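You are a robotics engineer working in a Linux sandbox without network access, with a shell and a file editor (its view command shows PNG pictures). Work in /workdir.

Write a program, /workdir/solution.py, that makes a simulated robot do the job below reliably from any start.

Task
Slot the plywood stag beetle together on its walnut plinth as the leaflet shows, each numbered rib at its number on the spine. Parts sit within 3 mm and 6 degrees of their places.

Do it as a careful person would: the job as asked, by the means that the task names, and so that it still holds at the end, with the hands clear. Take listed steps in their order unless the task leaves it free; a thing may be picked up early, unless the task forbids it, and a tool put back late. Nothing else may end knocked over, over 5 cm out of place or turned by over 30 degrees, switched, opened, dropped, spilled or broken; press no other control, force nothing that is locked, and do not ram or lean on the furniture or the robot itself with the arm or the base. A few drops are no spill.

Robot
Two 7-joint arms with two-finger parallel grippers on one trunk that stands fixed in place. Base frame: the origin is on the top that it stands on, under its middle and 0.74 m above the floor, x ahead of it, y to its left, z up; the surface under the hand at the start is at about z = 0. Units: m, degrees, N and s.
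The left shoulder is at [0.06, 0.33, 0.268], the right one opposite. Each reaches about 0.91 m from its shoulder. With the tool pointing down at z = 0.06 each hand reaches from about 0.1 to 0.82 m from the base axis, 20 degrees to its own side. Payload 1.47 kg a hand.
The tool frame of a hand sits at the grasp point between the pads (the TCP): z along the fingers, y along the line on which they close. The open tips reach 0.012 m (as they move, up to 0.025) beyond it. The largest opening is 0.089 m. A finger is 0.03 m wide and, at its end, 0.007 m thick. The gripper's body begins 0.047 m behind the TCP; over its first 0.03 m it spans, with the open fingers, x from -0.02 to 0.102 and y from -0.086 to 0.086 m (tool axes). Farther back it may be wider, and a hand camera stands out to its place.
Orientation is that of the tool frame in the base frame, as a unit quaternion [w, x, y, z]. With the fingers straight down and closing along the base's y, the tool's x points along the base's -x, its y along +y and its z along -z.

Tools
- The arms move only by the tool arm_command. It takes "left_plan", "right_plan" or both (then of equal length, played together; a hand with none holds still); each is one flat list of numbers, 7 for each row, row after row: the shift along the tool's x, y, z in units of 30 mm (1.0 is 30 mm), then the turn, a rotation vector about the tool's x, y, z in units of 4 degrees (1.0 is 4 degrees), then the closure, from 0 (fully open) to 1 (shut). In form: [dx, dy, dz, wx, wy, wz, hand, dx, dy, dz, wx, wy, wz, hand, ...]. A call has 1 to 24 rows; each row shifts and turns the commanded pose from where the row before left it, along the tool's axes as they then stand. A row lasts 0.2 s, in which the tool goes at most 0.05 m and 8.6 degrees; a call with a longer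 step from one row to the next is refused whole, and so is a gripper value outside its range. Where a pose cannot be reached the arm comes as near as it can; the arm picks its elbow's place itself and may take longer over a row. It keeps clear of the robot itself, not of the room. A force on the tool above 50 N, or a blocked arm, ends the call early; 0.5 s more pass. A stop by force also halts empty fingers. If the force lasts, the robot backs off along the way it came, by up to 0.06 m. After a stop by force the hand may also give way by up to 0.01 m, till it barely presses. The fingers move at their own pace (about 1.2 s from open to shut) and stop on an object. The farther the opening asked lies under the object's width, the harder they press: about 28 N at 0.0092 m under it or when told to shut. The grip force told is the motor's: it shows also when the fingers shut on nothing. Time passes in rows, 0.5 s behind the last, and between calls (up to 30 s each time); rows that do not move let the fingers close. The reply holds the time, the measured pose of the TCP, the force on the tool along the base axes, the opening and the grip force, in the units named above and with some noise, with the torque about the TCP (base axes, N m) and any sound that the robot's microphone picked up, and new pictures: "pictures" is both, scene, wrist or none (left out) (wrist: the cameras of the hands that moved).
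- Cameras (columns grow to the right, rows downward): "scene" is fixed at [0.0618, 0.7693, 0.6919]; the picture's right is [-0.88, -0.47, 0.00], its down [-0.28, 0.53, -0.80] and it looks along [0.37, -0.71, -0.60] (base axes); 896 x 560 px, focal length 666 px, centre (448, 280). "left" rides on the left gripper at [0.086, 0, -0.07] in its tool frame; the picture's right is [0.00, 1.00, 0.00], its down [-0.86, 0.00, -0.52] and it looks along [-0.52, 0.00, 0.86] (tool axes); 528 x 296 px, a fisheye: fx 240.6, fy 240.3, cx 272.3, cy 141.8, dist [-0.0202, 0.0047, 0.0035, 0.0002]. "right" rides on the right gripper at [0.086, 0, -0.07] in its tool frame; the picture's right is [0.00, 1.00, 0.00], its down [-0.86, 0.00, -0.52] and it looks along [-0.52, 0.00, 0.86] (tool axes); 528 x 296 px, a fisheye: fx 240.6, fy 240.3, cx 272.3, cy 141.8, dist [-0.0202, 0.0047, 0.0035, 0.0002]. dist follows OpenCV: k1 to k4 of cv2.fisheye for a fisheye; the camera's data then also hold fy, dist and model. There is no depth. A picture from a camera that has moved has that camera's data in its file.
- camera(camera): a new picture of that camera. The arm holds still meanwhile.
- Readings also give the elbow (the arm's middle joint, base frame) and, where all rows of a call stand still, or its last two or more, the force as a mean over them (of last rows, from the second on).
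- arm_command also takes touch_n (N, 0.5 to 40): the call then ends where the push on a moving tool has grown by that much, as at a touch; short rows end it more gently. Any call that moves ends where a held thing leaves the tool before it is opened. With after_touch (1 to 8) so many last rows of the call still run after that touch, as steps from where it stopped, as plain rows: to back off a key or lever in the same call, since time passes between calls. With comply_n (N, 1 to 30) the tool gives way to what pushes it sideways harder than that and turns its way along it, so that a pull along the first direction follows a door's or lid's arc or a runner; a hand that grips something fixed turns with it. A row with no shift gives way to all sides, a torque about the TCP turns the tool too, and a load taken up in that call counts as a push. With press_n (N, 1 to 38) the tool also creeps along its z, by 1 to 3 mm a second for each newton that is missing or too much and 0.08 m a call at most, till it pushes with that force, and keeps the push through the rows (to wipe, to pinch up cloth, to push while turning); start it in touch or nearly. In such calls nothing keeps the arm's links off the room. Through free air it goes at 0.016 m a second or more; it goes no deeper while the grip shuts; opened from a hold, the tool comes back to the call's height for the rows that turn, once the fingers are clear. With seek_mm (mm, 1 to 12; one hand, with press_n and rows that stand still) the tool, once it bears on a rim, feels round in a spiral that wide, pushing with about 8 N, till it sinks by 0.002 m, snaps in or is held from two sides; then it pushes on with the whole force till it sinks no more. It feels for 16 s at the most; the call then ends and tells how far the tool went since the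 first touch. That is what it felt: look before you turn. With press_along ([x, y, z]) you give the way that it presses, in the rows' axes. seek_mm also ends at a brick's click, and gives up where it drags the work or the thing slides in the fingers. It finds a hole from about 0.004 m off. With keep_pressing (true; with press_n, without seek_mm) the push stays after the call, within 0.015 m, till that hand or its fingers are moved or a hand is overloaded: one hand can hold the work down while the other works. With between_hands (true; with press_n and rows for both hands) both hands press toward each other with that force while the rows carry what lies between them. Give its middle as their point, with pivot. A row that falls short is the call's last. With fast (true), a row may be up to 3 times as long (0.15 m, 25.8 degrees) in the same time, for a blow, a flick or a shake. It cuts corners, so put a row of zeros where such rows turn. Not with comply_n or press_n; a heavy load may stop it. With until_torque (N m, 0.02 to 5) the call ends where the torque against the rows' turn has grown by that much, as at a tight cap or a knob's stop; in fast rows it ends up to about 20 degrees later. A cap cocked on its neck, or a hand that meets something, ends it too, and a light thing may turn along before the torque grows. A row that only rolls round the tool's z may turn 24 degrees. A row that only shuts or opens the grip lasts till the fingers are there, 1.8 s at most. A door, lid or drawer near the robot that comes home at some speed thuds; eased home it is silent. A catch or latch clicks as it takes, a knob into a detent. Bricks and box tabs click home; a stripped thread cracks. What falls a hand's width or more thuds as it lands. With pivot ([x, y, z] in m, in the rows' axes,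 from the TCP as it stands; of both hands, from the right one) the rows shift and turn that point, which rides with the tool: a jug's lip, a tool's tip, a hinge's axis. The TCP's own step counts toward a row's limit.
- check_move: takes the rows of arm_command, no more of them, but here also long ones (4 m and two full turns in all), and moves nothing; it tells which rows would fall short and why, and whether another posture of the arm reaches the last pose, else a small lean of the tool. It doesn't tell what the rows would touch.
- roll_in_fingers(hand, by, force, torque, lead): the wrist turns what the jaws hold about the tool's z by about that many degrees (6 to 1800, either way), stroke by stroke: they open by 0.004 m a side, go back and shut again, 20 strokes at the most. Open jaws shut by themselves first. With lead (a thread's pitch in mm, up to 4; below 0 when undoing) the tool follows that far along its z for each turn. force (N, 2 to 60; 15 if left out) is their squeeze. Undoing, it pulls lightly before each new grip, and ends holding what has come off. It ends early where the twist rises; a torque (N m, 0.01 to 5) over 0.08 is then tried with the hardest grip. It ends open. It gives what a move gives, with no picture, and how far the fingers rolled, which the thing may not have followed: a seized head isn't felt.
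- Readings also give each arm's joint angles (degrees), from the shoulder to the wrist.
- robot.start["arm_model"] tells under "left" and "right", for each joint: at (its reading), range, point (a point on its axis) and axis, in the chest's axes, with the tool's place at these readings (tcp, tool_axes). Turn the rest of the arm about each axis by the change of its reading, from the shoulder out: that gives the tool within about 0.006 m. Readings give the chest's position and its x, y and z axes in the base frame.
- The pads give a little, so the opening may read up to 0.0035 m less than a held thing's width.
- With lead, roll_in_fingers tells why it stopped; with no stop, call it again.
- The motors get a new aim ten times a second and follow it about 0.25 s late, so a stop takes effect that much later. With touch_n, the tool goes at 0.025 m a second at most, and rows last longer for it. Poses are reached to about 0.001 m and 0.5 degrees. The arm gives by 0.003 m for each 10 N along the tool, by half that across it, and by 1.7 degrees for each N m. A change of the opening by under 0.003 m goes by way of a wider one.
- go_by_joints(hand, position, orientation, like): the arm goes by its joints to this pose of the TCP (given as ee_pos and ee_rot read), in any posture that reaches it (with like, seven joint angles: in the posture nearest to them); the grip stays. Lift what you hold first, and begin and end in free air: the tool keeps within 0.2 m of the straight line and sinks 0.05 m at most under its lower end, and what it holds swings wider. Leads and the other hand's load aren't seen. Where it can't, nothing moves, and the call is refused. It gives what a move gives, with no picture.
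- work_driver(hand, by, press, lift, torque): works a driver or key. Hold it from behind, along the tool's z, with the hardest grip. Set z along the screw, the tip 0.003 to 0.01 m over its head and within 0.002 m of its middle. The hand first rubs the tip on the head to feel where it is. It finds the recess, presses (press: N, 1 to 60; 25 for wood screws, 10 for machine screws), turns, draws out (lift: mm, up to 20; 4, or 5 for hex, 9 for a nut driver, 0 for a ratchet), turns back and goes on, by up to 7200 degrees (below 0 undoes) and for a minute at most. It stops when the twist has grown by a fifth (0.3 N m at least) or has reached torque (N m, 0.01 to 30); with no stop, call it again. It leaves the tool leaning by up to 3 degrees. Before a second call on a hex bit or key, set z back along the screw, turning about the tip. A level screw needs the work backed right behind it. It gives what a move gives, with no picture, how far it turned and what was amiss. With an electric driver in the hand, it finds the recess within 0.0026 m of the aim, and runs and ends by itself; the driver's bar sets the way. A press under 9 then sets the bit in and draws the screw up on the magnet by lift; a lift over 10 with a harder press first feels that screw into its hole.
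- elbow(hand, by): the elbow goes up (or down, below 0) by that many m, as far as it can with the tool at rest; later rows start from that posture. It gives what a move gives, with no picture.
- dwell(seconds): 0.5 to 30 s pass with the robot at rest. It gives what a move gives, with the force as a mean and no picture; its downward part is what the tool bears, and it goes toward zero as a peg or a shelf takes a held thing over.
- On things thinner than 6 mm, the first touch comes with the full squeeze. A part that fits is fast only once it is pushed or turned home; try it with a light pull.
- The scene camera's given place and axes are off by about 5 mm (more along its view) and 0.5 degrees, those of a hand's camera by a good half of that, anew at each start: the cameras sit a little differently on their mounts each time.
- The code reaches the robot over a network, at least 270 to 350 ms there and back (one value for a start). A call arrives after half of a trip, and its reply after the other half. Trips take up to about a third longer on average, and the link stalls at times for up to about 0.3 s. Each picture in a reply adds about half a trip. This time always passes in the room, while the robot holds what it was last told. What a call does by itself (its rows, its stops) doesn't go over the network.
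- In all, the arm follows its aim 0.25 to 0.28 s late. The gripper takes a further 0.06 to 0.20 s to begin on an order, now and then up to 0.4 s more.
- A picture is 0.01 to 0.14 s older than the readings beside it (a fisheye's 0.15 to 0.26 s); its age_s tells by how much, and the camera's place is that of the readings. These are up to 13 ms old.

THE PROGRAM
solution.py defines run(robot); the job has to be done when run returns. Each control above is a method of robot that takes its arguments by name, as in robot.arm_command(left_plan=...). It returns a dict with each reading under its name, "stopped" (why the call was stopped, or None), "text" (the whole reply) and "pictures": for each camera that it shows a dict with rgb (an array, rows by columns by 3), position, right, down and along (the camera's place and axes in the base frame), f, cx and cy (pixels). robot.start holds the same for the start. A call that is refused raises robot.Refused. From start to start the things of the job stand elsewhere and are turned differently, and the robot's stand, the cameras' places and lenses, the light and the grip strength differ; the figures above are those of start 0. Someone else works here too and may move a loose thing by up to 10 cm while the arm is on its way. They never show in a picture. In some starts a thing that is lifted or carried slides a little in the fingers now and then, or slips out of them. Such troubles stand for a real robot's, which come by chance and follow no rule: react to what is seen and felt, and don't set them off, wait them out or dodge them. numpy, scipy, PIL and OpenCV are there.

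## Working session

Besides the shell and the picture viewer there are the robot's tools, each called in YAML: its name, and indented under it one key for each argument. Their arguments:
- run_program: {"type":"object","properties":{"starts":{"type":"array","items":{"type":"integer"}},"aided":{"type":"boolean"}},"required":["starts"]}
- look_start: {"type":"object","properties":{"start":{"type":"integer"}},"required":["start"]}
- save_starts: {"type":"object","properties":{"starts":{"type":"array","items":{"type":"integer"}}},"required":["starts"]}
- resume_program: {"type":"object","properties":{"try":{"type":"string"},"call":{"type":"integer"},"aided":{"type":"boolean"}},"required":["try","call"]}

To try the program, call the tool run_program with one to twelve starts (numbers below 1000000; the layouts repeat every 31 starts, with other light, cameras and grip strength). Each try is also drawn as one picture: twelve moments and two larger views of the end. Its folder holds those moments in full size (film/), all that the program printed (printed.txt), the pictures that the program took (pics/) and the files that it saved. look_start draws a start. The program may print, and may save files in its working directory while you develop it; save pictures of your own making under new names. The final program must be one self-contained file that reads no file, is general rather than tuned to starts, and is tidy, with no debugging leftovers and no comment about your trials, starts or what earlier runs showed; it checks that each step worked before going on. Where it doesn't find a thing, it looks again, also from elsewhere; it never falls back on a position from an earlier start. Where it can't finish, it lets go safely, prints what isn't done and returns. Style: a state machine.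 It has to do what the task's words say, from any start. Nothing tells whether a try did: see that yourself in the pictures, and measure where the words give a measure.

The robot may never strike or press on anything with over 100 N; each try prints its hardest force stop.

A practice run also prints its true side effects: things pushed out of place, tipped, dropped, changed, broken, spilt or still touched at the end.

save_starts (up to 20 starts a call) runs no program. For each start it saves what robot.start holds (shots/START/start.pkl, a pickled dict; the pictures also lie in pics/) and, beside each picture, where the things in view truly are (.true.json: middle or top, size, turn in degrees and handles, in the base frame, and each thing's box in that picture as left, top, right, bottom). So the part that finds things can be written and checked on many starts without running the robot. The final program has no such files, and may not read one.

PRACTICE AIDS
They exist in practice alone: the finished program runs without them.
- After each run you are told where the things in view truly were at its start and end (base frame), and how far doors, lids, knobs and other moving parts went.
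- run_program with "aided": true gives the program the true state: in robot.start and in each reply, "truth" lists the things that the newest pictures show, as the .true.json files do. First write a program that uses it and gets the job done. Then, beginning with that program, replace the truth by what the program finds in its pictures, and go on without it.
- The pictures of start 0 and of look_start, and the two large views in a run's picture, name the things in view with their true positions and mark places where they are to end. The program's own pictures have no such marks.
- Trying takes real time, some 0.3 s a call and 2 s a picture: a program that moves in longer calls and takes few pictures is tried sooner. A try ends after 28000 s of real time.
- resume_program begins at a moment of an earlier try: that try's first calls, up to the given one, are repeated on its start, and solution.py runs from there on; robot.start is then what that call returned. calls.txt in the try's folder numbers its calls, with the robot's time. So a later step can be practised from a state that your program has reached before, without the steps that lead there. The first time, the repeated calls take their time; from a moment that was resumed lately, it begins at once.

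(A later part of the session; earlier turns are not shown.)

```bash
cd /workdir && cat src/a_head.py src/b_shapes.py src/c_kit.py
```

```text
"""Slots the plywood stag beetle together on its plinth, in the leaflet's order.

Every thing is found by fitting its known shape to the hand cameras' pictures. Each part is picked,
checked in the fingers, pressed home under force control and looked at again before the next one.
Lengths are millimetres, angles degrees, poses 4x4 matrices in the base frame.
"""
import math
from collections import namedtuple
from functools import lru_cache

import cv2
import numpy as np
from scipy.spatial.transform import Rotation


# ---------------------------------------------------------------- poses

def shift(x=0.0, y=0.0, z=0.0):
    pose = np.eye(4)
    pose[:3, 3] = x, y, z
    return pose


def turn(x=0.0, y=0.0, z=0.0):
    """The pose of a rotation vector."""
    pose = np.eye(4)
    pose[:3, :3] = cv2.Rodrigues(np.radians([x, y, z]))[0]
    return pose


def inverse(pose):
    return np.linalg.inv(pose)


def apply(pose, points):
    return np.asarray(points, float) @ pose[:3, :3].T + pose[:3, 3]


def rotation_vector(pose):
    return Rotation.from_matrix(pose[:3, :3]).as_rotvec(degrees=True)


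def separation(a, b):
    """Distance and angle between two poses."""
    between = inverse(a) @ b
    return np.linalg.norm(between[:3, 3]), np.linalg.norm(rotation_vector(between))


def heading(pose):
    return math.degrees(math.atan2(pose[1, 0], pose[0, 0]))


def unit(vectors):
    return vectors / (np.linalg.norm(vectors, axis=-1, keepdims=True) + 1e-12)


def wrap(angle):
    return (angle + 180) % 360 - 180


DOWN = turn(y=180)


# ---------------------------------------------------------------- solids

TABLE, PLY, BURNT, WALNUT = (140, 148, 152), (215, 175, 118), (52, 32, 18), (120, 75, 55)
RED, DARK_RED, BLACK, GREY = (115, 28, 14), (62, 20, 10), (36, 27, 18), (60, 50, 46)
YELLOW, PAPER, UNKNOWN = (215, 160, 15), (190, 182, 168), (235, 235, 235)
SHADED_PLY = (170, 130, 72)


class Prism:
    """Closed loops (an outline and its holes) in the xy plane of a frame, extruded along its z."""

    def __init__(self, loops, thickness, frame, face, rim, spacing=3.0):
        self.loops = [np.array(loop, float) for loop in loops]
        self.half, self.frame, self.face, self.rim = thickness / 2, frame, face, rim
        self.start = np.vstack(self.loops)
        self.side = np.vstack([np.roll(loop, -1, 0) - loop for loop in self.loops])
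        self.low = np.r_[self.start.min(0), -self.half]
        self.high = np.r_[self.start.max(0), self.half]
        self.spacing = spacing

    def edges(self):
        """Points along the edges of both faces, with the edges' directions."""
        points, tangents = [], []
        for start, side in zip(self.start, self.side):
            length = np.linalg.norm(side)
            count = max(round(length / self.spacing), int(length > 1.5))
            for k in range(count):
                for w in (-self.half, self.half):
                    points.append((*(start + side * (k + 0.5) / count), w))
                    tangents.append((*side / length, 0))
        return apply(self.frame, points), np.array(tangents) @ self.frame[:3, :3].T

    def cast(self, origin, rays):
        """For rays in the prism's frame: which of them hit, how far away, and whether on a face."""
        with np.errstate(divide="ignore", invalid="ignore"):
            a, b = (self.low - 0.01 - origin) / rays, (self.high + 0.01 - origin) / rays
            enter, leave = np.maximum(np.minimum(a, b).max(1), 0), np.maximum(a, b).min(1)
            index = np.flatnonzero(enter < leave)
            flat, enter, leave = rays[index, :2], enter[index], leave[index]
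            offset = self.start - origin[:2]
            cross = flat @ (self.side[:, ::-1] * (1, -1)).T
            along = flat @ (offset[:, ::-1] * (-1, 1)).T / cross
            depth = (offset[:, 0] * self.side[:, 1] - offset[:, 1] * self.side[:, 0]) / cross
        crossing = (along >= 0) & (along < 1) & (depth > enter[:, None])
        on_face = crossing.sum(1) % 2 == 1
        depth = np.where(on_face, enter, np.where(crossing, depth, np.inf).min(1))
        hit = depth < leave
        return index[hit], depth[hit], on_face[hit]


class Thing:
    """A rigid body of prisms, placed relative to what carries it (None: the table)."""

    def __init__(self, name, prisms):
        self.name, self.prisms = name, prisms
        self.parent, self.local = None, None
        self.points, self.tangents = (np.vstack(column) for column in zip(*(p.edges() for p in prisms)))
        self.low, self.high = self.points.min(0), self.points.max(0)
        self.middle = (self.low + self.high) / 2

    @property
    def pose(self):
        return self.local if self.parent is None else self.parent.pose @ self.local

    @property
    def known(self):
        return self.local is not None and (self.parent is None or self.parent.known)

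    @property
    def centre(self):
        return apply(self.pose, self.middle)

    def attach(self, parent, pose):
        self.parent = parent
        self.local = pose if parent is None else inverse(parent.pose) @ pose


def rectangle(x, y, length, width, radius=0.0):
    corners = []
    for quarter, (sx, sy) in enumerate(((1, 1), (-1, 1), (-1, -1), (1, -1))):
        for angle in np.radians(90 * quarter + np.linspace(0, 90, 4 if radius else 1)):
            corners.append((x + sx * (length / 2 - radius) + radius * math.cos(angle),
                            y + sy * (width / 2 - radius) + radius * math.sin(angle)))
    return corners


def circle(x, y, radius):
    return [(x + radius * math.cos(a), y + radius * math.sin(a)) for a in np.radians(range(0, 360, 36))]


def dome(width, height, base):
    angles = np.radians(np.linspace(180, 0, 21))
    return np.c_[width / 2 * np.cos(angles), base + (height - base) * np.sin(angles)]


def mirrored(half):
    """A line symmetric about x = 0, from its half at positive x."""
    return [(-x, y) for x, y in half[::-1]] + list(half)


def notched(line, notches):
    """Cuts slots, each (x, floor), into a line that runs toward positive x."""
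    line = np.array(line, float)
    for x, floor in notches:
        a, b = x - 3.15, x + 3.15
        rim_a, rim_b = np.interp((a, b), *line.T)
        slot = (a, rim_a), (a, floor), (b, floor), (b, rim_b)
        line = np.vstack([line[line[:, 0] < a], slot, line[line[:, 0] > b]])
    return line


def upright(bottom, top, face, rim):
    """A standing sheet of plywood between two lines: x along it, y through it, z up."""
    return [Prism([np.vstack([bottom, np.array(top)[::-1]])], 6, turn(x=90), face, rim)]


def lying(loops, low, high, face, rim, spacing=3.0):
    return Prism(loops, high - low, shift(z=(low + high) / 2), face, rim, spacing)


def tip_reach(gap):
    """How far the finger tips reach beyond the TCP at an opening."""
    return math.sqrt(55 ** 2 - (gap / 2 - 9) ** 2) - 30


@lru_cache(None)
def hand_boxes(gap):
    """The hand as boxes (low corner, high corner) in the tool frame, at an opening."""
    inner, tip = gap / 2, tip_reach(gap)
    finger = [((-16, inner, tip - 7), (16, inner + 7, tip)),
              ((-16, inner, tip - 38), (16, inner + 11, tip - 7)),
              ((-19, inner, tip - 53), (19, inner + 22, tip - 38)),
              ((-20, inner / 2, -80), (20, min(inner + 49, 86), tip - 53))]
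    other = [((low[0], -high[1], low[2]), (high[0], -low[1], high[2])) for low, high in finger]
    body = [((-20, -45, -77), (20, 45, -47)), ((-38, -52, -160), (38, 52, -77)),
            ((-60, -25, -120), (-38, 25, -85)), ((38, -16, -150), (106, 16, -72))]
    return np.array(finger + other + body, float)


# ---------------------------------------------------------------- the kit

Grasp = namedtuple("Grasp", "tool width cost")   # the tool's pose in the part's frame

SPINE = shift(5, 0, 46)   # the spine's place on the plinth
ACROSS = turn(z=90)
RACK_FLOOR = 6

# name: place along the plinth, foot from the middle, place in the rack
ARCHES = {"wide": (-72, 52, (63, 98)), "medium": (-6, 46, (-63, 102)), "narrow": (65, 40, (63, 58))}
# number: place along the spine, width, height, depth of the slot, place in the rack
RIBS = {1: (-110, 44, 32, 13, (-63, -68)), 2: (-88, 68, 40, 17, (63, -62)),
        3: (-66, 84, 47, 20, (-63, 0)), 4: (-44, 94, 51, 22, (-63, 68)),
        5: (-22, 100, 53, 24, (63, 18)), 6: (0, 88, 51, 22, (-63, 34)),
        7: (26, 78, 44, 19, (63, -22)), 8: (48, 62, 40, 17, (-63, -34))}


class Part(Thing):
    """A piece of the model: where it is kept, where it goes (on the plinth) and how it may be held."""

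    def __init__(self, name, prisms, rack, seat, goal, stroke, grasps, symmetry=180):
        super().__init__(name, prisms)
        self.parent, self.local = rack, seat
        self.goal, self.stroke, self.grasps = goal, stroke, grasps
        self.turns = [turn(z=angle) for angle in range(0, 360, symmetry)]


def grasp(x, z, lean=0, cost=0.0, width=6, frame=np.eye(4)):
    """A grasp from above with the middle of the finger tips at (x, z), leaning toward positive x."""
    tool = frame @ shift(x, 0, z) @ turn(y=lean) @ DOWN @ shift(z=-tip_reach(width))
    return Grasp(tool, width, cost + abs(lean) / 10)


def beside_slot(z):
    """Grasps that leave the middle of a cross piece free for the spine."""
    return [grasp(side * (21 - lean / 15), z + lean / 5, side * lean) for side in (1, -1) for lean in (0, 15, 30)]


def make_plinth():
    holes = [rectangle(x, side * foot, 6.3, 10.3) for x, foot, _ in ARCHES.values() for side in (1, -1)]
    holes.append(rectangle(-5, -63, 40.3, 6.3))
    return Thing("plinth", [lying([rectangle(0, 0, 228, 154, 8)], 0, 12, BLACK, BLACK, 10),
                            lying([rectangle(0, 0, 220, 146, 8), *holes], 12, 24, WALNUT, BURNT, 6)])


def make_rack(name, holes):
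    """Its slots, blurred by shadows, are drawn but not used as edges."""
    outline = rectangle(0, 0, 260, 250, 10)
    rack = Thing(name, [lying([outline], 0, 16, PLY, BURNT, 6)])
    rack.prisms = [lying([outline, *holes], 0, 16, PLY, BURNT)]
    return rack


def make_leaflet():
    """The board that leans back from its foot, which runs along y."""
    return Thing("leaflet", [Prism([rectangle(155, 0, 310, 434)], 3, turn(y=-61), PAPER, PAPER, 12)])


def make_arch(name, rack):
    x, foot, seat = ARCHES[name]
    under = [(16, 34), (16, 41.5), (foot - 11.5, 49), (foot - 5, 19), (foot - 5, 0), (foot + 5, 0)]
    over = [(16, 58), (16, 50.5), (foot - 11, 58.7), (foot - 4.7, 56), (foot + 5, 17.5)]
    top = mirrored([(3.15, 46), (3.15, 58), *over])
    return Part(name + " leg arch", upright(mirrored(under), top, BLACK, BLACK), rack, shift(*seat, RACK_FLOOR),
                shift(x, 0, 12) @ ACROSS, 12, [grasp(0, 37, lean) for lean in (0, 15, -15, 30, -30)])


def make_spine(rack):
    bottom = [(-127, 28), (-113, 11), (-91, 0), (91, 0), (126, 33)]
    top = [(-122, 41), (-114, 47), (-107, 52), (-92, 57), (-85, 60), (-70, 64.5), (-63, 67), (-48, 69.5),
           (-41, 71), (-26, 72.5), (-19, 72.5), (-4, 71), (4, 70), (12, 65), (16, 63), (30, 63), (44, 61),
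           (51, 58), (58, 56), (62, 46), (81.9, 46), (82, 66), (110, 66), (110.1, 46), (126, 46)]
    bottom = notched(bottom, [(x - SPINE[0, 3], 12) for x, _, _ in ARCHES.values()])
    top = notched(top, [(x, 26 + depth) for x, _, _, depth, _ in RIBS.values()] + [(72, 34), (96, 59)])
    return Part("spine", upright(bottom, top, SHADED_PLY, BURNT), rack, shift(2, 100, RACK_FLOOR),
                SPINE, 24, [grasp(-8, 44, lean) for lean in (0, 15, -15)], 360)


def make_rib(number, rack):
    x, width, height, depth, seat = RIBS[number]
    bottom = notched([(-width / 2, 0), (width / 2, 0)], [(0, depth)])
    top = notched(dome(width, height, 3.5), [(-20, 21), (20, 21)] if 2 <= number <= 5 else [])
    colours = (RED, DARK_RED) if number <= 6 else (BLACK, BLACK)
    return Part(f"rib {number}", upright(bottom, top, *colours), rack, shift(*seat, RACK_FLOOR),
                SPINE @ shift(x, 0, 26) @ ACROSS, height - 4, beside_slot(max(height - 27, 14.5)))


def make_neck():
    bottom = notched(mirrored([(14, 0), (24, 12)]), [(0, 12)])
    return Part("neck", upright(bottom, mirrored([(24, 24)]), SHADED_PLY, BURNT), None, None,
                SPINE @ shift(72, 0, 22) @ ACROSS, 24, beside_slot(9))


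def make_rail(side, rack):
    bottom = notched([(-45, 0), (45, 0)], [(x, 6) for x in (-33, -11, 11, 33)])
    grasps = [grasp(x, 33, lean) for x in (-11, 11) for lean in (0, 1.4 * x, 2.7 * x)]
    return Part(f"{'left' if side > 0 else 'right'} wing rail", upright(bottom, dome(90, 40, 7), SHADED_PLY, BURNT),
                rack, shift(-62 * side, 55, RACK_FLOOR), SPINE @ shift(-55, 20 * side, 41), 34, grasps)


def make_head(rack):
    half = [(-32, 19), (-29.5, 24.5), (-24, 27), (27, 27), (32, 25.5), (35, 22), (52, 29), (74, 25.5), (88, 11),
            (88, 5), (81, 5), (70.5, 18), (66.5, 18.5), (63.5, 11.5), (60, 11.5), (55, 20.5), (52, 20.5), (36, 13)]
    outline = half + [(x, -y) for x, y in half[::-1]]
    holes = [rectangle(0, 0, 28.3, 6.3), circle(24, 15, 2.7), circle(24, -15, 2.7)]
    return Part("head", [lying([outline, *holes], 0, 6, GREY, BLACK)], rack, shift(-58, -72, 26),
                SPINE @ shift(96, 0, 46), 20, [grasp(12, -3, lean, width=54) for lean in (0, 15, -15)], 360)


def make_eye(side):
    tiers = (2.5, 0, 5), (6.5, 5, 17), (4.5, 17, 20)
    prisms = [lying([circle(0, 0, radius)], low, high, YELLOW, YELLOW) for radius, low, high in tiers]
    grasps = [grasp(x, 8, lean, abs(x) / 8, 13) for x in (0, 8) for lean in (0, 20)]
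    return Part(f"{'left' if side > 0 else 'right'} eye", prisms, None, None,
                SPINE @ shift(120, 15 * side, 47), 5, grasps, 30)


def make_plate(rack):
    prisms = upright(mirrored([(20, 0), (20, 12), (38, 12)]), mirrored([(38, 32)]), SHADED_PLY, BURNT)
    grasps = [grasp(x, 17, lean, width=76, frame=turn(z=-90)) for x, lean in ((8, 10), (4, 20))]
    return Part("title plate", prisms, rack, shift(-62, 10, RACK_FLOOR), shift(-5, -63, 12), 12, grasps, 360)


def make_feeler(rack):
    under = [(13, 0), (13, 4), (29.5, 8), (41, 23), (45, 25), (46.5, 29)]
    over = [(13, 14), (13, 10.3), (26, 13.4), (36.4, 27), (37, 32), (41.5, 33.8), (45, 32)]
    prisms = upright(notched(mirrored(under), [(0, 7)]), mirrored(over), BLACK, BLACK)
    grasps = [grasp(side * 38, 14.5 + lean / 4, side * lean) for side in (1, -1) for lean in (0, 15, 30)]
    return Part("feeler", prisms, rack, shift(63, -102, RACK_FLOOR), SPINE @ shift(96, 0, 52) @ ACROSS, 12, grasps)


class Kit:
    """All that stands on the table; the parts are listed in the leaflet's order."""

    def __init__(self):
        slots = [(*seat, 2 * foot + 10) for _, foot, seat in ARCHES.values()]
        slots += [(*seat, width) for _, width, _, _, seat in RIBS.values()] + [(63, -102, 64), (-63, -102, 48)]
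        ribs = make_rack("rack of the ribs", [rectangle(x, y, length + 0.6, 6.4) for x, y, length in slots])
        slots = (-3, 100, 214), (62, 55, 90), (-62, 55, 90), (-62, 10, 40), (50, 5, 5), (95, 5, 5)
        rest = make_rack("rack of the spine", [rectangle(x, y, length + 0.6, 6.4) for x, y, length in slots])
        self.plinth, self.racks, self.leaflet = make_plinth(), [ribs, rest], make_leaflet()
        self.spine, self.neck, self.head = make_spine(rest), make_neck(), make_head(rest)
        self.eyes = [make_eye(1), make_eye(-1)]
        self.parts = [*(make_arch(name, ribs) for name in ARCHES), self.spine,
                      *(make_rib(number, ribs) for number in RIBS), self.neck,
                      make_rail(1, rest), make_rail(-1, rest), self.head, *self.eyes,
                      make_plate(rest), make_feeler(ribs)]

    def things(self):
        return [thing for thing in (self.plinth, *self.racks, self.leaflet, *self.parts) if thing.known]

    def on(self, carrier):
        return [part for part in self.parts if part.parent is carrier and part.known]
```

```bash
cd /workdir && cat src/d_vision.py src/f_reach.py
```

```text
# ---------------------------------------------------------------- cameras and model fitting

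CAMERA_MOUNT = np.array([[0, -0.8563, -0.5165, 86], [1, 0, 0, 0], [0, -0.5165, 0.8563, -70], [0, 0, 0, 1]])
LENS_ANGLE = 1.06   # radians from the axis within which the fisheye shows a picture


@lru_cache(None)
def hand_prisms(gap):
    """The hand, a little enlarged, as something that hides things from a camera."""
    return [lying([rectangle(*(low + high)[:2] / 2, *(high - low)[:2] + (4, 1))], low[2], high[2] + 2, None, None)
            for low, high in hand_boxes(gap)[:-1]]


class View:
    """A hand camera's picture, with where both hands were when it was taken."""

    def __init__(self, arm, picture, hands):
        self.arm, self.tool, self.hands = arm, arm.pose, hands
        self.image = picture["rgb"].astype(np.float32)
        self.focal = np.array([picture["f"], picture["fy"]])
        self.centre = np.array([picture["cx"], picture["cy"]])
        self.distortion = np.r_[picture["dist"][::-1], 1]

    @property
    def pose(self):
        return self.tool @ self.arm.camera.local

    def project(self, points):
        seen = apply(inverse(self.pose), points)
        radius = np.hypot(seen[..., 0], seen[..., 1]) + 1e-9
        angle = np.minimum(np.arctan2(radius, seen[..., 2]), 1.5)
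        scale = angle * np.polyval(self.distortion, angle ** 2) / radius
        return seen[..., :2] * scale[..., None] * self.focal + self.centre

    def rays(self, pixels):
        flat = (pixels - self.centre) / self.focal
        bent = np.linalg.norm(flat, axis=-1, keepdims=True) + 1e-9
        angle = bent
        for _ in range(3):
            angle = bent / np.polyval(self.distortion, angle ** 2)
        return np.concatenate([flat / bent * np.sin(angle), np.cos(angle)], -1) @ self.pose[:3, :3].T

    def shows(self, pixels, margin=3):
        """Which pixels lie in the lens's circle and above the gripper's body."""
        angle = np.linalg.norm((pixels - self.centre) / self.focal, axis=-1)
        last = np.array(self.image.shape[1::-1]) - (1, 24) - margin
        return (angle < LENS_ANGLE) & (pixels > margin).all(-1) & (pixels < last).all(-1)

    def colours(self, pixels):
        pixels = pixels.astype(np.float32)
        return cv2.remap(self.image, pixels[..., 0], pixels[..., 1], cv2.INTER_CUBIC, borderMode=cv2.BORDER_REPLICATE)

    def render(self, pixels, things):
        """What the pixels should show: distance and colour (NaN on a hand, UNKNOWN off the table)."""
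        origin, rays = self.pose[:3, 3], self.rays(pixels.reshape(-1, 2))
        depth = np.full(len(rays), np.inf)
        colour = np.where(rays[:, 2:] < -0.3, TABLE, UNKNOWN).astype(float)
        solids = [(thing.pose, thing.prisms) for thing in things]
        for pose, prisms in solids + [(tool, hand_prisms(round(gap))) for tool, gap in self.hands]:
            for prism in prisms:
                into = inverse(pose @ prism.frame)
                index, distance, on_face = prism.cast(apply(into, origin), rays @ into[:3, :3].T)
                nearer = distance < depth[index]
                depth[index[nearer]] = distance[nearer]
                colour[index[nearer]] = np.where(on_face[nearer, None], prism.face, prism.rim) if prism.face else np.nan
        return depth.reshape(pixels.shape[:-1]), colour.reshape(*pixels.shape[:-1], 3)


class Edges:
    """A thing's visible edge points in one view, each with how well the picture matches across the edge."""

    STEP, SPAN = 0.5, 6   # a profile has 2 * SPAN + 1 samples, STEP pixels apart

    def __init__(self, view, thing, things, reach):
        self.view, self.thing = view, thing
        points = apply(thing.pose, thing.points)
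        pixels = view.project(points)
        along = view.project(points + thing.tangents @ thing.pose[:3, :3].T) - pixels
        distance = np.linalg.norm(points - view.pose[:3, 3], axis=1)
        keep = np.flatnonzero(view.shows(pixels, 5) & (np.linalg.norm(along, axis=1) * distance > 60))
        keep = keep[view.render(pixels[keep], things)[0] > distance[keep] - 0.7]
        normals = unit(along[keep])[:, ::-1] * (1, -1)
        expected = view.render(self.across(pixels[keep], normals, 4 * self.SPAN + 1.5, self.STEP / 4), things)[1]
        unknown = (expected[..., 2] == UNKNOWN[2]).any(1)
        middle = expected.shape[1] // 2
        contrast = np.linalg.norm(expected[:, middle + 1] - expected[:, middle - 2], axis=1)
        usable = (contrast > 35) & ~np.isnan(expected).any((1, 2))
        keep = keep[usable]
        self.points, self.pixels, self.normals = thing.points[keep], pixels[keep], normals[usable]
        self.reach = round(reach / self.STEP)
        self.scores = np.zeros((0, 2 * self.reach + 1))
        if len(keep):
            expected = expected[usable].reshape(len(keep), -1, 4, 3).mean(2)
            seen = view.colours(self.across(self.pixels, self.normals, self.SPAN + self.reach, self.STEP))
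            self.scores = self.correlate(expected, seen, unknown[usable])

    @staticmethod
    def across(pixels, normals, count, step):
        return pixels[:, None] + normals[:, None] * (np.arange(-count, count + 0.1) * step)[:, None]

    @staticmethod
    def correlate(expected, seen, unknown):
        """Normalised correlation of the colour slopes; against an unknown background, of either sign."""
        pattern = np.diff(cv2.GaussianBlur(expected, (9, 1), 1.5, borderType=cv2.BORDER_REPLICATE), axis=1)
        pattern[unknown] = pattern[unknown].mean(2, keepdims=True)
        strength = np.sqrt((pattern ** 2).sum((1, 2)))[:, None]
        windows = np.lib.stride_tricks.sliding_window_view(np.diff(seen, axis=1), pattern.shape[1], axis=1)
        channels = np.einsum("nsck,nkc->nsc", windows, pattern)
        product = np.where(unknown[:, None], np.sqrt(3 * (channels ** 2).sum(2)), channels.sum(2))
        floor = np.where(unknown[:, None], 6, 3 + 0.12 * strength)
        return product / strength / np.sqrt((windows ** 2).sum((2, 3)) + floor ** 2)

    def offsets(self):
        """How far the edges have moved across themselves since the profiles were taken, in pixels."""
        return ((self.view.project(apply(self.thing.pose, self.points)) - self.pixels) * self.normals).sum(1)


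class Fit:
    """Moves the free things (or cameras) until the edges of the watched things match the views.

    free maps each to its uncertainty: shifts along and turns about its own axes, through its middle.
    """

    def __init__(self, views, things, watched, free):
        self.views, self.things, self.watched = views, things, watched
        self.origins = {body: body.local for body in free}
        self.sigma = np.concatenate(list(free.values())).astype(float)
        self.axes = np.flatnonzero(self.sigma)
        self.value = np.zeros(len(self.axes))   # in units of the uncertainty
        self.agreement = {}

    def place(self, value):
        twists = np.zeros(len(self.sigma))
        twists[self.axes] = value * self.sigma[self.axes]
        for (body, origin), twist in zip(self.origins.items(), twists.reshape(-1, 6)):
            body.local = origin @ shift(*(twist[:3] + body.middle)) @ turn(*twist[3:]) @ shift(*-body.middle)

    def undo(self):
        self.place(0 * self.value)

    def run(self, reaches=(6, 2)):
        for number, reach in enumerate(reaches):
            edges = [Edges(view, thing, self.things, reach) for view in self.views for thing in self.watched]
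            scores = np.vstack([e.scores for e in edges])
            owners = np.repeat([self.watched.index(e.thing) for e in edges], [len(e.scores) for e in edges])
            slopes = np.zeros((len(scores), len(self.axes)))
            for axis, nudge in enumerate(0.01 * np.eye(len(self.axes))):
                self.place(self.value + nudge)
                slopes[:, axis] = np.concatenate([e.offsets() for e in edges]) / 0.01
            step = self.search(scores, slopes) if number == 0 and reach > 2 else 0 * self.value
            step, matched = self.polish(scores, slopes, step)
            self.value = self.value + step
            self.place(self.value)
            self.agreement = {thing: matched[owners == k] for k, thing in enumerate(self.watched)}
        return self

    def search(self, scores, slopes):
        """The step with the best total score, by ever finer random sampling."""
        random, best = np.random.default_rng(0), 0 * self.value
        rows = np.arange(0, len(scores), 1 + len(scores) // 400)
        if not len(rows):
            return best
        for spread, blur in ((1.2, 2.5), (0.5, 1.5), (0.2, 1), (0.07, 0.5)):
            merit = cv2.GaussianBlur(np.clip(scores[rows], 0, 1) ** 2, (13, 1), blur)
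            merit = np.pad(merit, ((0, 0), (1, 1)), constant_values=0.05)
            trials = np.vstack([best, best + spread * random.standard_normal((1500, len(best)))])
            columns = np.rint(trials @ slopes[rows].T / Edges.STEP).astype(int) + merit.shape[1] // 2
            total = merit[np.arange(len(rows)), np.clip(columns, 0, merit.shape[1] - 1)].mean(1)
            best = trials[np.argmax(total - 0.003 * ((trials + self.value) ** 2).sum(1))]
        return best

    def polish(self, scores, slopes, step):
        """Robust least squares on the nearest peaks of the scores; also tells which edges then match."""
        before, peak, after = scores[:, :-2], scores[:, 1:-1], scores[:, 2:]
        columns = np.arange(peak.shape[1]) - peak.shape[1] // 2
        places = (columns + 0.5 * (after - before) / np.maximum(2 * peak - before - after, 1e-6)) * Edges.STEP
        places = np.where((peak > before) & (peak >= after) & (peak > 0.5), places, 99)
        rows = np.arange(len(scores))
        for tolerance in (1.5, 1.0, 0.6, 0.5, 0.5):
            misses = places - (slopes @ step)[:, None]
            nearest = np.abs(misses).argmin(1)
            miss = misses[rows, nearest]
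            weight = peak[rows, nearest] ** 2 / (1 + (miss / tolerance) ** 2) ** 2 * (np.abs(miss) < 3)
            normal = slopes.T @ (weight[:, None] * slopes) + np.eye(len(step))
            step = step + np.linalg.solve(normal, slopes.T @ (weight * miss) - self.value - step)
        return step, np.abs(miss) < 1

    def support(self, *things):
        """The share of these things' expected edges that the views really show."""
        matched = np.concatenate([self.agreement[thing] for thing in things or self.watched])
        return matched.sum() / (len(matched) + 2)


# ---------------------------------------------------------------- reach and clearance

UPPER_ARM, FOREARM, WRIST = np.array([52.5, 0, 293]), np.array([-77.5, 0, 342.5]), np.array([-76, 0, 246.8])
JOINT_RANGE = np.array([(-175, 175), (-116, 118), (-175, 175), (-3, 181), (-175, 175), (-95, 178), (-175, 175)])
FARTHEST = 690   # nothing of the robot goes farther ahead than this
MAST_RADIUS = 75
# balls (x, y, z, radius) that cover the hand, in the tool frame; the fingers' depend on the opening
HAND_BALLS = [(0, 0, -165, 45), (-8, 0, -105, 58), (0, 0, -65, 45), (92, 0, -82, 22), (60, 0, -125, 15)]


def spin(angles, i, j):
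    """Rotation matrices that turn axis i toward axis j."""
    angles = np.radians(angles)
    matrix = np.zeros(np.shape(angles) + (3, 3))
    matrix[..., 3 - i - j, 3 - i - j] = 1
    matrix[..., i, i] = matrix[..., j, j] = np.cos(angles)
    matrix[..., j, i], matrix[..., i, j] = np.sin(angles), -np.sin(angles)
    return matrix


def about_z(angles):
    return spin(angles, 0, 1)


def about_y(angles):
    return spin(angles, 2, 0)


def box_distance(points, low, high):
    """Signed distance of points from a box."""
    outside = np.maximum(low - points, points - high)
    return np.linalg.norm(np.maximum(outside, 0), axis=-1) + np.minimum(outside.max(-1), 0)


def distance_to(things, points):
    """Distance of points from the table and from the boxes around the things."""
    distances = [box_distance(apply(inverse(thing.pose @ prism.frame), points), prism.low, prism.high)
                 for thing in things for prism in thing.prisms]
    return np.min([points[..., 2], *distances], axis=0)


def ball_gap(a, b):
    """The least distance between two sets of balls."""
    a, b = a.reshape(-1, 1, 4), b.reshape(1, -1, 4)
    return (np.linalg.norm(a[..., :3] - b[..., :3], axis=-1) - a[..., 3] - b[..., 3]).min()


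def hand_clearance(tool, gap, things):
    """How near the hand comes to the things as it sinks straight down to a pose."""
    boxes = hand_boxes(round(gap))
    corners = np.array([(x[0], y[1], z[2]) for box in boxes for x in box for y in box for z in box])
    clearance = distance_to([t for t in things if not isinstance(t, Part)], apply(tool, corners)).min()
    points = np.vstack([apply(thing.pose, thing.points) for thing in things])
    points = points[np.linalg.norm(points[:, :2] - tool[:2, 3], axis=1) < 170]
    points = np.vstack([points - (0, 0, rise) for rise in (0, 10, 25, 45)])
    points = points[points[:, 2] > apply(tool, corners)[:, 2].min() - 10]
    distances = box_distance(apply(inverse(tool), points)[:, None], boxes[:, 0], boxes[:, 1])
    return min(clearance, distances.min(initial=10))


class Linkage:
    """The kinematics of one arm; side is 1 for the left and -1 for the right."""

    def __init__(self, side):
        self.shoulder = np.array([60, 330 * side, 268])
        self.signs = np.array([-side, 1, -side, 1, -side, 1, -side])

    def balls(self, joints, hand):
        """Balls that cover the arm in these postures, hand (given in the tool frame) last."""
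        q = np.atleast_2d(joints) * self.signs
        upper = about_z(q[:, 0]) @ about_y(q[:, 1]) @ about_z(q[:, 2])
        fore = upper @ about_y(q[:, 3])
        last = fore @ about_z(q[:, 4]) @ about_y(q[:, 5])
        elbow = self.shoulder + upper @ UPPER_ARM
        wrist = elbow + fore @ FOREARM
        links = [(self.shoulder + 0 * elbow, about_z(q[:, 0]), [(0, 0, z, 60) for z in (-240, -180, -120, -60)]),
                 (self.shoulder + 0 * elbow, upper, [(0, 0, 0, 100), (0, 0, 90, 95), (10, 0, 190, 70), (52, 0, 293, 95)]),
                 (elbow, fore, [(-60, 0, 70, 85), (-77, 0, 160, 55), (-77, 0, 250, 65), (-77, 0, 342, 70)]),
                 (wrist, last, [(-76, 0, 20, 55)]),
                 (wrist + last @ WRIST, last @ about_z(q[:, 6] + 180), hand)]
        radii = np.concatenate([np.array(balls)[:, 3] for _, _, balls in links])
        centres = np.hstack([origin[:, None] + np.array(balls)[:, :3] @ axes.transpose(0, 2, 1)
                             for origin, axes, balls in links])
        return np.dstack([centres, np.broadcast_to(radii, centres.shape[:2])])

    def solutions(self, tool):
        """All postures that reach a pose well within the joints' ranges, for each degree of the last joint."""
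        q7 = np.arange(-170.0, 171)
        last = tool[:3, :3] @ about_z(-q7 - 180)
        back = np.einsum("nji,nj->ni", last, self.shoulder - tool[:3, 3] + last @ WRIST)
        a, b = np.linalg.norm(UPPER_ARM), np.linalg.norm(FOREARM)
        found = []
        with np.errstate(invalid="ignore"):
            q4 = np.degrees(np.arccos(((back ** 2).sum(1) - a * a - b * b) / (2 * a * b))
                            + math.atan2(*UPPER_ARM[::2]) - math.atan2(*FOREARM[::2]))
            seen = -(about_y(-q4) @ UPPER_ARM + FOREARM)
            for branch in (1, -1):
                q6 = np.degrees(branch * np.arccos(seen[:, 2] / np.hypot(back[:, 0], back[:, 2]))
                                - np.arctan2(back[:, 0], back[:, 2]))
                turned = np.einsum("nij,nj->ni", about_y(q6), back)
                q5 = np.degrees(np.arctan2(0, seen[:, 0]) - np.arctan2(turned[:, 1], turned[:, 0]))
                upper = last @ about_y(-q6) @ about_z(-q5) @ about_y(-q4)
                for s in (1, -1):
                    first = np.degrees([np.arctan2(s * upper[:, 1, 2], s * upper[:, 0, 2]), s * np.arccos(upper[:, 2, 2]),
                                        np.arctan2(s * upper[:, 2, 1], -s * upper[:, 2, 0])])
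                    found.append(np.c_[first.T, q4, wrap(q5), wrap(q6), q7] * self.signs)
            found = np.vstack(found)
            return found[((found > JOINT_RANGE[:, 0] + 4) & (found < JOINT_RANGE[:, 1] - 4)).all(1)]

    def nearest(self, tool, joints):
        found = self.solutions(tool)
        return found[((found - joints) ** 2).sum(1).argmin()] if len(found) else None

    def best(self, tool):
        """The most natural posture (elbow up, far from the joints' ends) and how awkward it is."""
        found = self.solutions(tool)
        found = found[(np.abs(found[:, [0, 2, 4]]) < (130, 45, 115)).all(1)]
        if not len(found):
            return None, np.inf
        slack = np.minimum(found - JOINT_RANGE[:, 0], JOINT_RANGE[:, 1] - found)
        cost = (found[:, 2] / 15) ** 2 + (found[:, 4] / 120) ** 2 + (np.clip(16 - slack, 0, None) ** 2).sum(1) / 60
        return found[cost.argmin()], cost.min()
```

```bash
cd /workdir && cat src/g_arm.py; cat dev/rec.py dev/e8.py dev/off.py dev/ed.py lib_truth.py
```

```text
# ---------------------------------------------------------------- the arms

class Trouble(Exception):
    """A step did not work out."""


def raised(pose, height):
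    """The pose, lifted to a height if it is lower."""
    return shift(z=max(height - pose[2, 3], 0)) @ pose


def viewpoint(target, distance, azimuth, elevation):
    """The tool pose from which the camera sees the target along this direction, clear of the fingers."""
    camera = turn(z=azimuth) @ turn(y=elevation - 67) @ DOWN @ CAMERA_MOUNT
    camera[:3, 3] = apply(shift(*target) @ turn(z=azimuth) @ turn(y=elevation), (-distance, 0, 0))
    return camera @ inverse(CAMERA_MOUNT)


class Camera:
    """Where a hand camera sits on its hand."""

    def __init__(self):
        self.local, self.middle = CAMERA_MOUNT, np.zeros(3)


class Arm:
    known = True

    def __init__(self, robot, kit, name):
        self.robot, self.kit, self.name = robot, kit, name
        self.side = 1 if name == "left" else -1
        self.linkage, self.camera, self.other = Linkage(self.side), Camera(), None
        self.read(robot.start)
        self.aim, self.closure = self.pose, 0.0

    def read(self, reply):
        w, *xyz = reply[self.name + "_ee_rot"]
        self.pose = shift(*1000 * np.array(reply[self.name + "_ee_pos"]))
        self.pose[:3, :3] = Rotation.from_quat([*xyz, w]).as_matrix()
        self.joints = np.array(reply[self.name + "_joint angles"])
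        self.gap = 1000 * reply[self.name + "_grip_width"]
        self.force = np.array(reply.get(self.name + "_mean force") or reply[self.name + "_force"])

    def call(self, control, **arguments):
        reply = getattr(self.robot, control)(**arguments)
        self.read(reply)
        self.other.read(reply)
        return reply

    # ---- moves by rows

    def follow(self, poses, **options):
        """One row to each pose. Returns the last reply."""
        for first in range(0, len(poses), 24):
            plan = []
            for pose in poses[first:first + 24]:
                step = inverse(self.aim) @ pose
                plan += [*step[:3, 3] / 30, *rotation_vector(step) / 4, self.closure]
                self.aim = pose
            reply = self.call("arm_command", **{self.name + "_plan": [float(v) for v in plan]}, **options)
            if reply["stopped"] or "press_n" in options or separation(self.aim, self.pose)[0] > 8:
                self.aim = self.pose
                break
        return reply

    def move(self, *legs, **options):
        """Straight legs, each (pose, mm a row). Returns whether the hand got to their end."""
        poses = [self.aim]
        for target, pace in legs:
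            start = poses[-1]
            distance, angle = separation(start, target)
            rows = max(1, math.ceil(distance / pace), math.ceil(angle / 7))
            way, twist = target[:3, 3] - start[:3, 3], rotation_vector(inverse(start) @ target)
            poses += [shift(*way * k / rows) @ start @ turn(*twist * k / rows) for k in range(1, rows + 1)]
        stopped = self.follow(poses[1:], **options)["stopped"]
        return not stopped and separation(poses[-1], self.pose)[0] < 8

    def set_gap(self, gap):
        closure = float(np.interp(gap, (0, 5.9, 18.1, 44.1, 61.9, 88.9), (1, 0.93, 0.8, 0.5, 0.3, 0)))
        if closure != self.closure:
            self.closure = closure
            self.follow([self.aim])

    def press(self, force, **options):
        """Sinks straight down until the hand pushes with this force."""
        down = [float(v) for v in -self.aim[2, :3]]
        return self.follow([self.aim] * 2, press_n=force, press_along=down, **options)

    def picture(self):
        picture = self.follow([self.aim], pictures="wrist")["pictures"][self.name]
        axes = np.array([picture["right"], picture["down"], picture["along"]]).T
        self.pose = self.pose.copy()
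        self.pose[:3, :3] = Rotation.from_matrix(axes @ CAMERA_MOUNT[:3, :3].T).as_matrix()
        return View(self, picture, [(arm.pose, arm.gap) for arm in (self, self.other)])

    # ---- free moves

    def balls(self, joints):
        """Balls that cover the arm and what it holds."""
        hand = HAND_BALLS + [(0, side * (self.gap / 2 + out), z, radius)
                             for side in (1, -1) for out, z, radius in ((4, 8, 19), (20, -38, 28))]
        for part in self.kit.on(self):
            hand += [(*point, 4) for point in apply(part.local, part.points[::12])]
        return self.linkage.balls(joints, hand + [(0, 0, 0, 0)])

    def room(self, joints, things):
        """The least distance of the arm in these postures from the things and the robot's fixed parts."""
        balls = self.balls(joints)[:, 9:].reshape(-1, 4)
        centres, radii = balls[:, :3], balls[:, 3]
        columns = np.array([(60, side * 330, z, 60) for side in (1, -1) for z in range(0, 300, 40)])
        fixed = np.minimum(FARTHEST - centres[:, 0], np.hypot(*centres.T[:2]) - MAST_RADIUS)
        return min((np.minimum(fixed, distance_to(things, centres)) - radii).min(), ball_gap(balls, columns))

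    def posture(self, tool):
        """The posture in which to reach a pose and how awkward it is (None and infinite if out of reach)."""
        joints, cost = self.linkage.best(tool)
        if joints is None:
            return None, np.inf
        balls = self.linkage.balls(joints, HAND_BALLS)[0, 9:]
        columns = np.array([(60, side * 330, z, 62) for side in (1, -1) for z in range(0, 300, 40)])
        shoulder = np.array([(*self.other.linkage.shoulder + (0, 0, z), 90) for z in (0, 90)])
        leaflet = [self.kit.leaflet] if self.kit.leaflet.known else []
        free = np.minimum(FARTHEST - balls[:, 0], np.hypot(*balls.T[:2]) - MAST_RADIUS)
        free = (np.minimum(free, distance_to(leaflet, balls[:, :3])) - balls[:, 3]).min()
        free = min(free, ball_gap(balls, columns), ball_gap(balls, shoulder))
        return (joints, cost + max(25 - free, 0) / 8) if free > 3 else (None, np.inf)

    def route(self, target, joints):
        """A clear way: straight up, swings through these (pose, posture) stations, and straight down."""
        things = [thing for thing in self.kit.things() if not isinstance(thing.parent, Arm)]
        for height, detour in ((0, 0), (150, 0), (190, 0), (240, 0), (280, 0), (250, 1), (330, 0), (330, 1)):
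            poses = [raised(self.aim, height), raised(target, height)]
            postures = [self.linkage.nearest(poses[0], self.joints), self.linkage.nearest(poses[1], joints)]
            if poses[0][2, 3] == self.aim[2, 3]:
                postures[0] = self.joints
            if any(posture is None for posture in postures):
                continue
            if detour:
                poses.insert(1, self.detour(np.mean(postures, axis=0), height))
                postures.insert(1, self.linkage.nearest(poses[1], np.mean(postures, axis=0)))
            swings = [np.linspace(a, b, 2 + int(np.abs(a - b).max() / 3)) for a, b in zip(postures, postures[1:])]
            if all(self.room(swing[1:-1], things) > 12 if len(swing) > 2 else True for swing in swings) and all(map(self.direct, swings)):
                return list(zip(poses, postures)), np.vstack([*swings, joints])
        raise Trouble(f"the {self.name} arm finds no clear way")

    def detour(self, joints, height):
        """A pose with the hand upright in the middle of the reach, toward where this posture points."""
        q = joints * self.linkage.signs
        return (shift(*self.linkage.shoulder[:2], height) @ turn(z=q[0] + q[2]) @ shift(x=330)
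                @ turn(z=180 - q[6]) @ DOWN)

    def direct(self, swing):
        """Whether the tool keeps near enough to the straight line for the robot to take this very swing."""
        track = self.balls(swing)[:, -1, :3]
        stray = np.linalg.norm(track - np.linspace(track[0], track[-1], len(track)), axis=1).max()
        return stray < 170 and track[:, 2].min() > min(track[0, 2], track[-1, 2]) - 40

    def go(self, target, joints=None, spare=35):
        """Takes the hand to a pose around all that is known, and the other arm out of its way."""
        joints = self.posture(target)[0] if joints is None else joints
        if joints is None:
            raise Trouble(f"the {self.name} arm cannot reach there")
        stations, postures = self.route(target, joints)
        swept = self.balls(postures)[:, 7:]
        if ball_gap(swept, self.other.balls(self.other.joints)[:, 6:]) < spare:
            self.other.make_way(swept, spare)
        arrived = separation(self.aim, stations[0][0])[0] < 1 or self.move((stations[0][0], 30))
        for pose, posture in stations[1:]:
            arrived = arrived and self.swing(pose, posture)
        if not (arrived and (separation(self.aim, target)[0] < 1 or self.move((target, 25)))):
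            raise Trouble(f"the {self.name} arm was stopped on its way")

    def swing(self, pose, joints):
        x, y, z, w = Rotation.from_matrix(pose[:3, :3]).as_quat().tolist()
        reply = self.call("go_by_joints", hand=self.name, position=(pose[:3, 3] / 1000).tolist(),
                          orientation=[w, x, y, z], like=joints.tolist())
        self.aim = self.pose if reply["stopped"] else pose
        return not reply["stopped"]

    def make_way(self, swept, spare):
        """Parks the arm toward its own side, clear of the balls that the other arm will sweep."""
        parks = []
        for azimuth, radius in ((45, 280), (75, 280), (75, 380), (100, 400), (20, 400)):
            pose = (shift(*self.linkage.shoulder[:2], 330) @ turn(z=azimuth * self.side) @ shift(x=radius)
                    @ turn(z=180) @ DOWN)
            joints = self.linkage.best(pose)[0]
            parks.append((min(ball_gap(swept, self.balls(joints)[:, 6:]), spare + 30), pose, joints))
        gap, pose, joints = max(parks, key=lambda park: park[0])
        if gap < 0:
            raise Trouble("the arms would meet")
        self.go(pose, joints, spare=-np.inf)

    def look(self, target, distance, azimuths, elevation):
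        """A picture of a point, along the most convenient of these directions."""
        options = []
        for azimuth in azimuths:
            pose = viewpoint(target, distance, azimuth, elevation)
            joints, cost = self.posture(pose)
            if joints is not None:
                options.append((cost + np.abs(joints - self.joints).max() / 40, pose, joints))
        if not options:
            raise Trouble(f"the {self.name} arm cannot look there")
        self.go(*min(options, key=lambda option: option[0])[1:])
        return self.picture()




# ---- dev only: recorder
import pickle, time, traceback
np.set_printoptions(suppress=True, precision=2, linewidth=200)
VIEWS = []
_view_init = View.__init__
def _rec_init(self, arm, picture, hands):
    _view_init(self, arm, picture, hands)
    k = arm.kit
    state = {t.name: (getattr(t.parent, 'name', None), t.local) for t in (k.plinth, *k.racks, k.leaflet, *k.parts)}
    VIEWS.append(dict(picture={n: picture[n] for n in ('rgb', 'f', 'fy', 'cx', 'cy', 'dist')}, hand=arm.name, hands=hands, tag=TAG[0], state=state,
                      cams={a.name: a.camera.local for a in (arm, arm.other)}, truth=LAST[0].get('truth'), call=CALLS[0]))
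View.__init__ = _rec_init
TAG = ['']; LAST = [None]; CALLS = [0]; LOG = open('log.txt', 'w')
_call = Arm.call
def _rec_call(self, control, **a):
    try:
        r = _call(self, control, **a)
    except self.robot.Refused as e:
        print('   REFUSED', control, e, a, file=LOG, flush=True); raise
    LAST[0] = r; CALLS[0] += 1
    extra = [l for l in r['text'].split('\n') if not l.startswith(('left_', 'right_', 'chest', 'time', 'left joints', 'right joints', 'picture'))]
    opts = {k: v for k, v in a.items() if k in ('touch_n', 'press_n', 'seek_mm', 'comply_n', 'pictures')}
    print('   #%d t=%.0f %s %s %s at' % (CALLS[0], r['time'], self.name[0], 'go' if control[0] == 'g' else 'r%d' % (len(a.get(self.name + '_plan', [])) // 7), opts or ''),
          self.pose[:3, 3].round(1), 'err', ((self.pose - self.aim)[:3, 3] if control[0] != 'g' else self.pose[:3, 3] - 1000 * np.array(a['position'])).round(1),
          'F', self.force.round(1), 'gap %.1f' % self.gap, self.joints.round() if control[0] == 'g' else '', *extra, file=LOG, flush=True)
    return r
Arm.call = _rec_call
def dump():
    pickle.dump(VIEWS, open('views.pkl', 'wb'))
def run(robot):
    kit=Kit(); L,R=Arm(robot,kit,'left'),Arm(robot,kit,'right'); L.other,R.other=R,L
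    T={}
    def note():
        for t in LAST[0].get('truth') or []: T.setdefault(t['name'],shift(t['centre'][0]*1000,t['centre'][1]*1000)@turn(z=t['yaw']))
    try:
        TAG[0]='survey'
        for a in (L,R):
            for x,y in((490,170),(310,450)):
                a.look((x,y*a.side,0),430,[180],98); note()
        kit.plinth.local=T['walnut plinth']; kit.racks[0].local=T['wide leg arch']@shift(-63,-98); kit.racks[1].local=T['spine piece']@shift(-2,-100)
        kit.leaflet.local=shift(500,kit.racks[0].local[1,3]-330)
        TAG[0]='cal'
        for a in (R,L):
            c=kit.plinth.centre; out=math.degrees(math.atan2(*(c-a.linkage.shoulder)[1::-1]))
            for az,el,d in((out+100,55,230),(out+180,85,200),(out-100,55,230)):
                try: a.look(c,d,[az,az+20,az-20],el)
                except Trouble as e: print(a.name,az-out,e)
        TAG[0]='neck'
        n=T['neck piece']
        try: L.look(n[:3,3]+(0,0,12),170,[heading(n)+s for s in(90,-90,60,-60,120,-120)],55)
        except Trouble as e: print('neck',e)
    finally: dump()
"""offline helpers: loads src/*.py into one namespace"""
import glob,sys,pickle,time
sys.path.insert(0,'/workdir/dev'); sys.path.insert(0,'/workdir')
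for f in sorted(glob.glob('/workdir/src/*.py')): exec(compile(open(f).read(),f,'exec'))
from PIL import Image
np.set_printoptions(suppress=True,precision=2,linewidth=200)
def sheet(ims,cols,name,labels=None):
    h=max(i.shape[0] for i in ims);w=max(i.shape[1] for i in ims)
    rows=-(-len(ims)//cols);o=np.zeros((h*rows,w*cols,3),np.uint8)
    for k,i in enumerate(ims):
        i=np.ascontiguousarray(np.clip(i,0,255).astype(np.uint8))
        if i.ndim==2: i=np.dstack([i]*3)
        if labels: cv2.putText(i,str(labels[k]),(4,14),0,0.5,(0,255,255),1)
        o[k//cols*h:k//cols*h+i.shape[0],k%cols*w:k%cols*w+i.shape[1]]=i
    Image.fromarray(o).save('/workdir/pics/'+name+'.png')
class Obj:
    known=True; middle=np.zeros(3)
    def __init__(s,**k): s.__dict__.update(k)
def read_pose(r,h):
    q=r[h+'_ee_rot'];T=np.eye(4);T[:3,:3]=Rotation.from_quat([*q[1:],q[0]]).as_matrix();T[:3,3]=np.array(r[h+'_ee_pos'])*1000;return T
CAM0={'left':Obj(local=CAMERA_MOUNT@shift(-2.5,-0.55,2.7)@turn(-0.12,0.09,0.06)),'right':Obj(local=CAMERA_MOUNT@shift(-1.22,0.65,-6.7)@turn(0.13,-0.12,-0.26))}
def mkview(p,cams=CAM0):
    h=p['hand'];r=p['read'];T=read_pose(r,h)
    T[:3,:3]=Rotation.from_matrix(np.array([p['right'],p['down'],p['along']]).T@CAMERA_MOUNT[:3,:3].T).as_matrix()
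    v=View(Obj(pose=T,camera=cams[h],side=h),p,[(read_pose(r,s),r[s+'_grip_width']*1000) for s in('left','right')]); v.read=r; v.tag=p.get('tag'); return v
def load(run): return pickle.load(open(glob.glob(f'/workdir/runs/{run}*/shots.pkl')[0],'rb'))
def overlay(v,watched,things,scale=3,crop=None,gam=0.7):
    im=cv2.resize(255*(v.image/255)**gam,None,fx=scale,fy=scale,interpolation=cv2.INTER_CUBIC).clip(0,255).astype(np.uint8)
    P=[]
    for t in watched:
        e=Edges(v,t,things,2); P+=list(v.project(apply(t.pose,t.points)))
        for p,s in zip(e.pixels,e.scores):
            k=s.argmax();c=(0,255,0) if s[k]>0.5 and abs(k-4)<=1 else (0,120,255) if s[k]>0.5 else (255,0,255)
            cv2.circle(im,tuple(int(x) for x in np.round(((p+0.5)*scale-0.5)*16)),20,c,-1,cv2.LINE_AA,4)
    if crop:
        c=(np.min(P,0)+np.max(P,0))/2*scale; x=int(np.clip(c[0]-crop[0]/2,0,im.shape[1]-crop[0]));y=int(np.clip(c[1]-crop[1]/2,0,im.shape[0]-crop[1]))
        im=im[y:y+crop[1],x:x+crop[0]]
    return im
def rendered(v,things):
    px=np.stack(np.meshgrid(np.arange(528.),np.arange(296.)),-1); return np.nan_to_num(v.render(px,things)[1])
def vec(T): return np.r_[T[:3,3],rotation_vector(T)]
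def sub(f,*pairs):
    f='/workdir/src/'+f; s=open(f).read()
    for a,b in pairs:
        assert s.count(a)==1,(s.count(a),a)
        s=s.replace(a,b)
    open(f,'w').write(s)
import json,glob
def truth(s):
    out=[]
    for f in sorted(glob.glob(f'/workdir/shots/{s}/pics/*.true.json')):
        for t in json.load(open(f))['things']:
            if not any(o['name']==t['name'] and o['centre']==t['centre'] for o in out if 'centre' in o and 'centre' in t): out.append(t)
    return out
```

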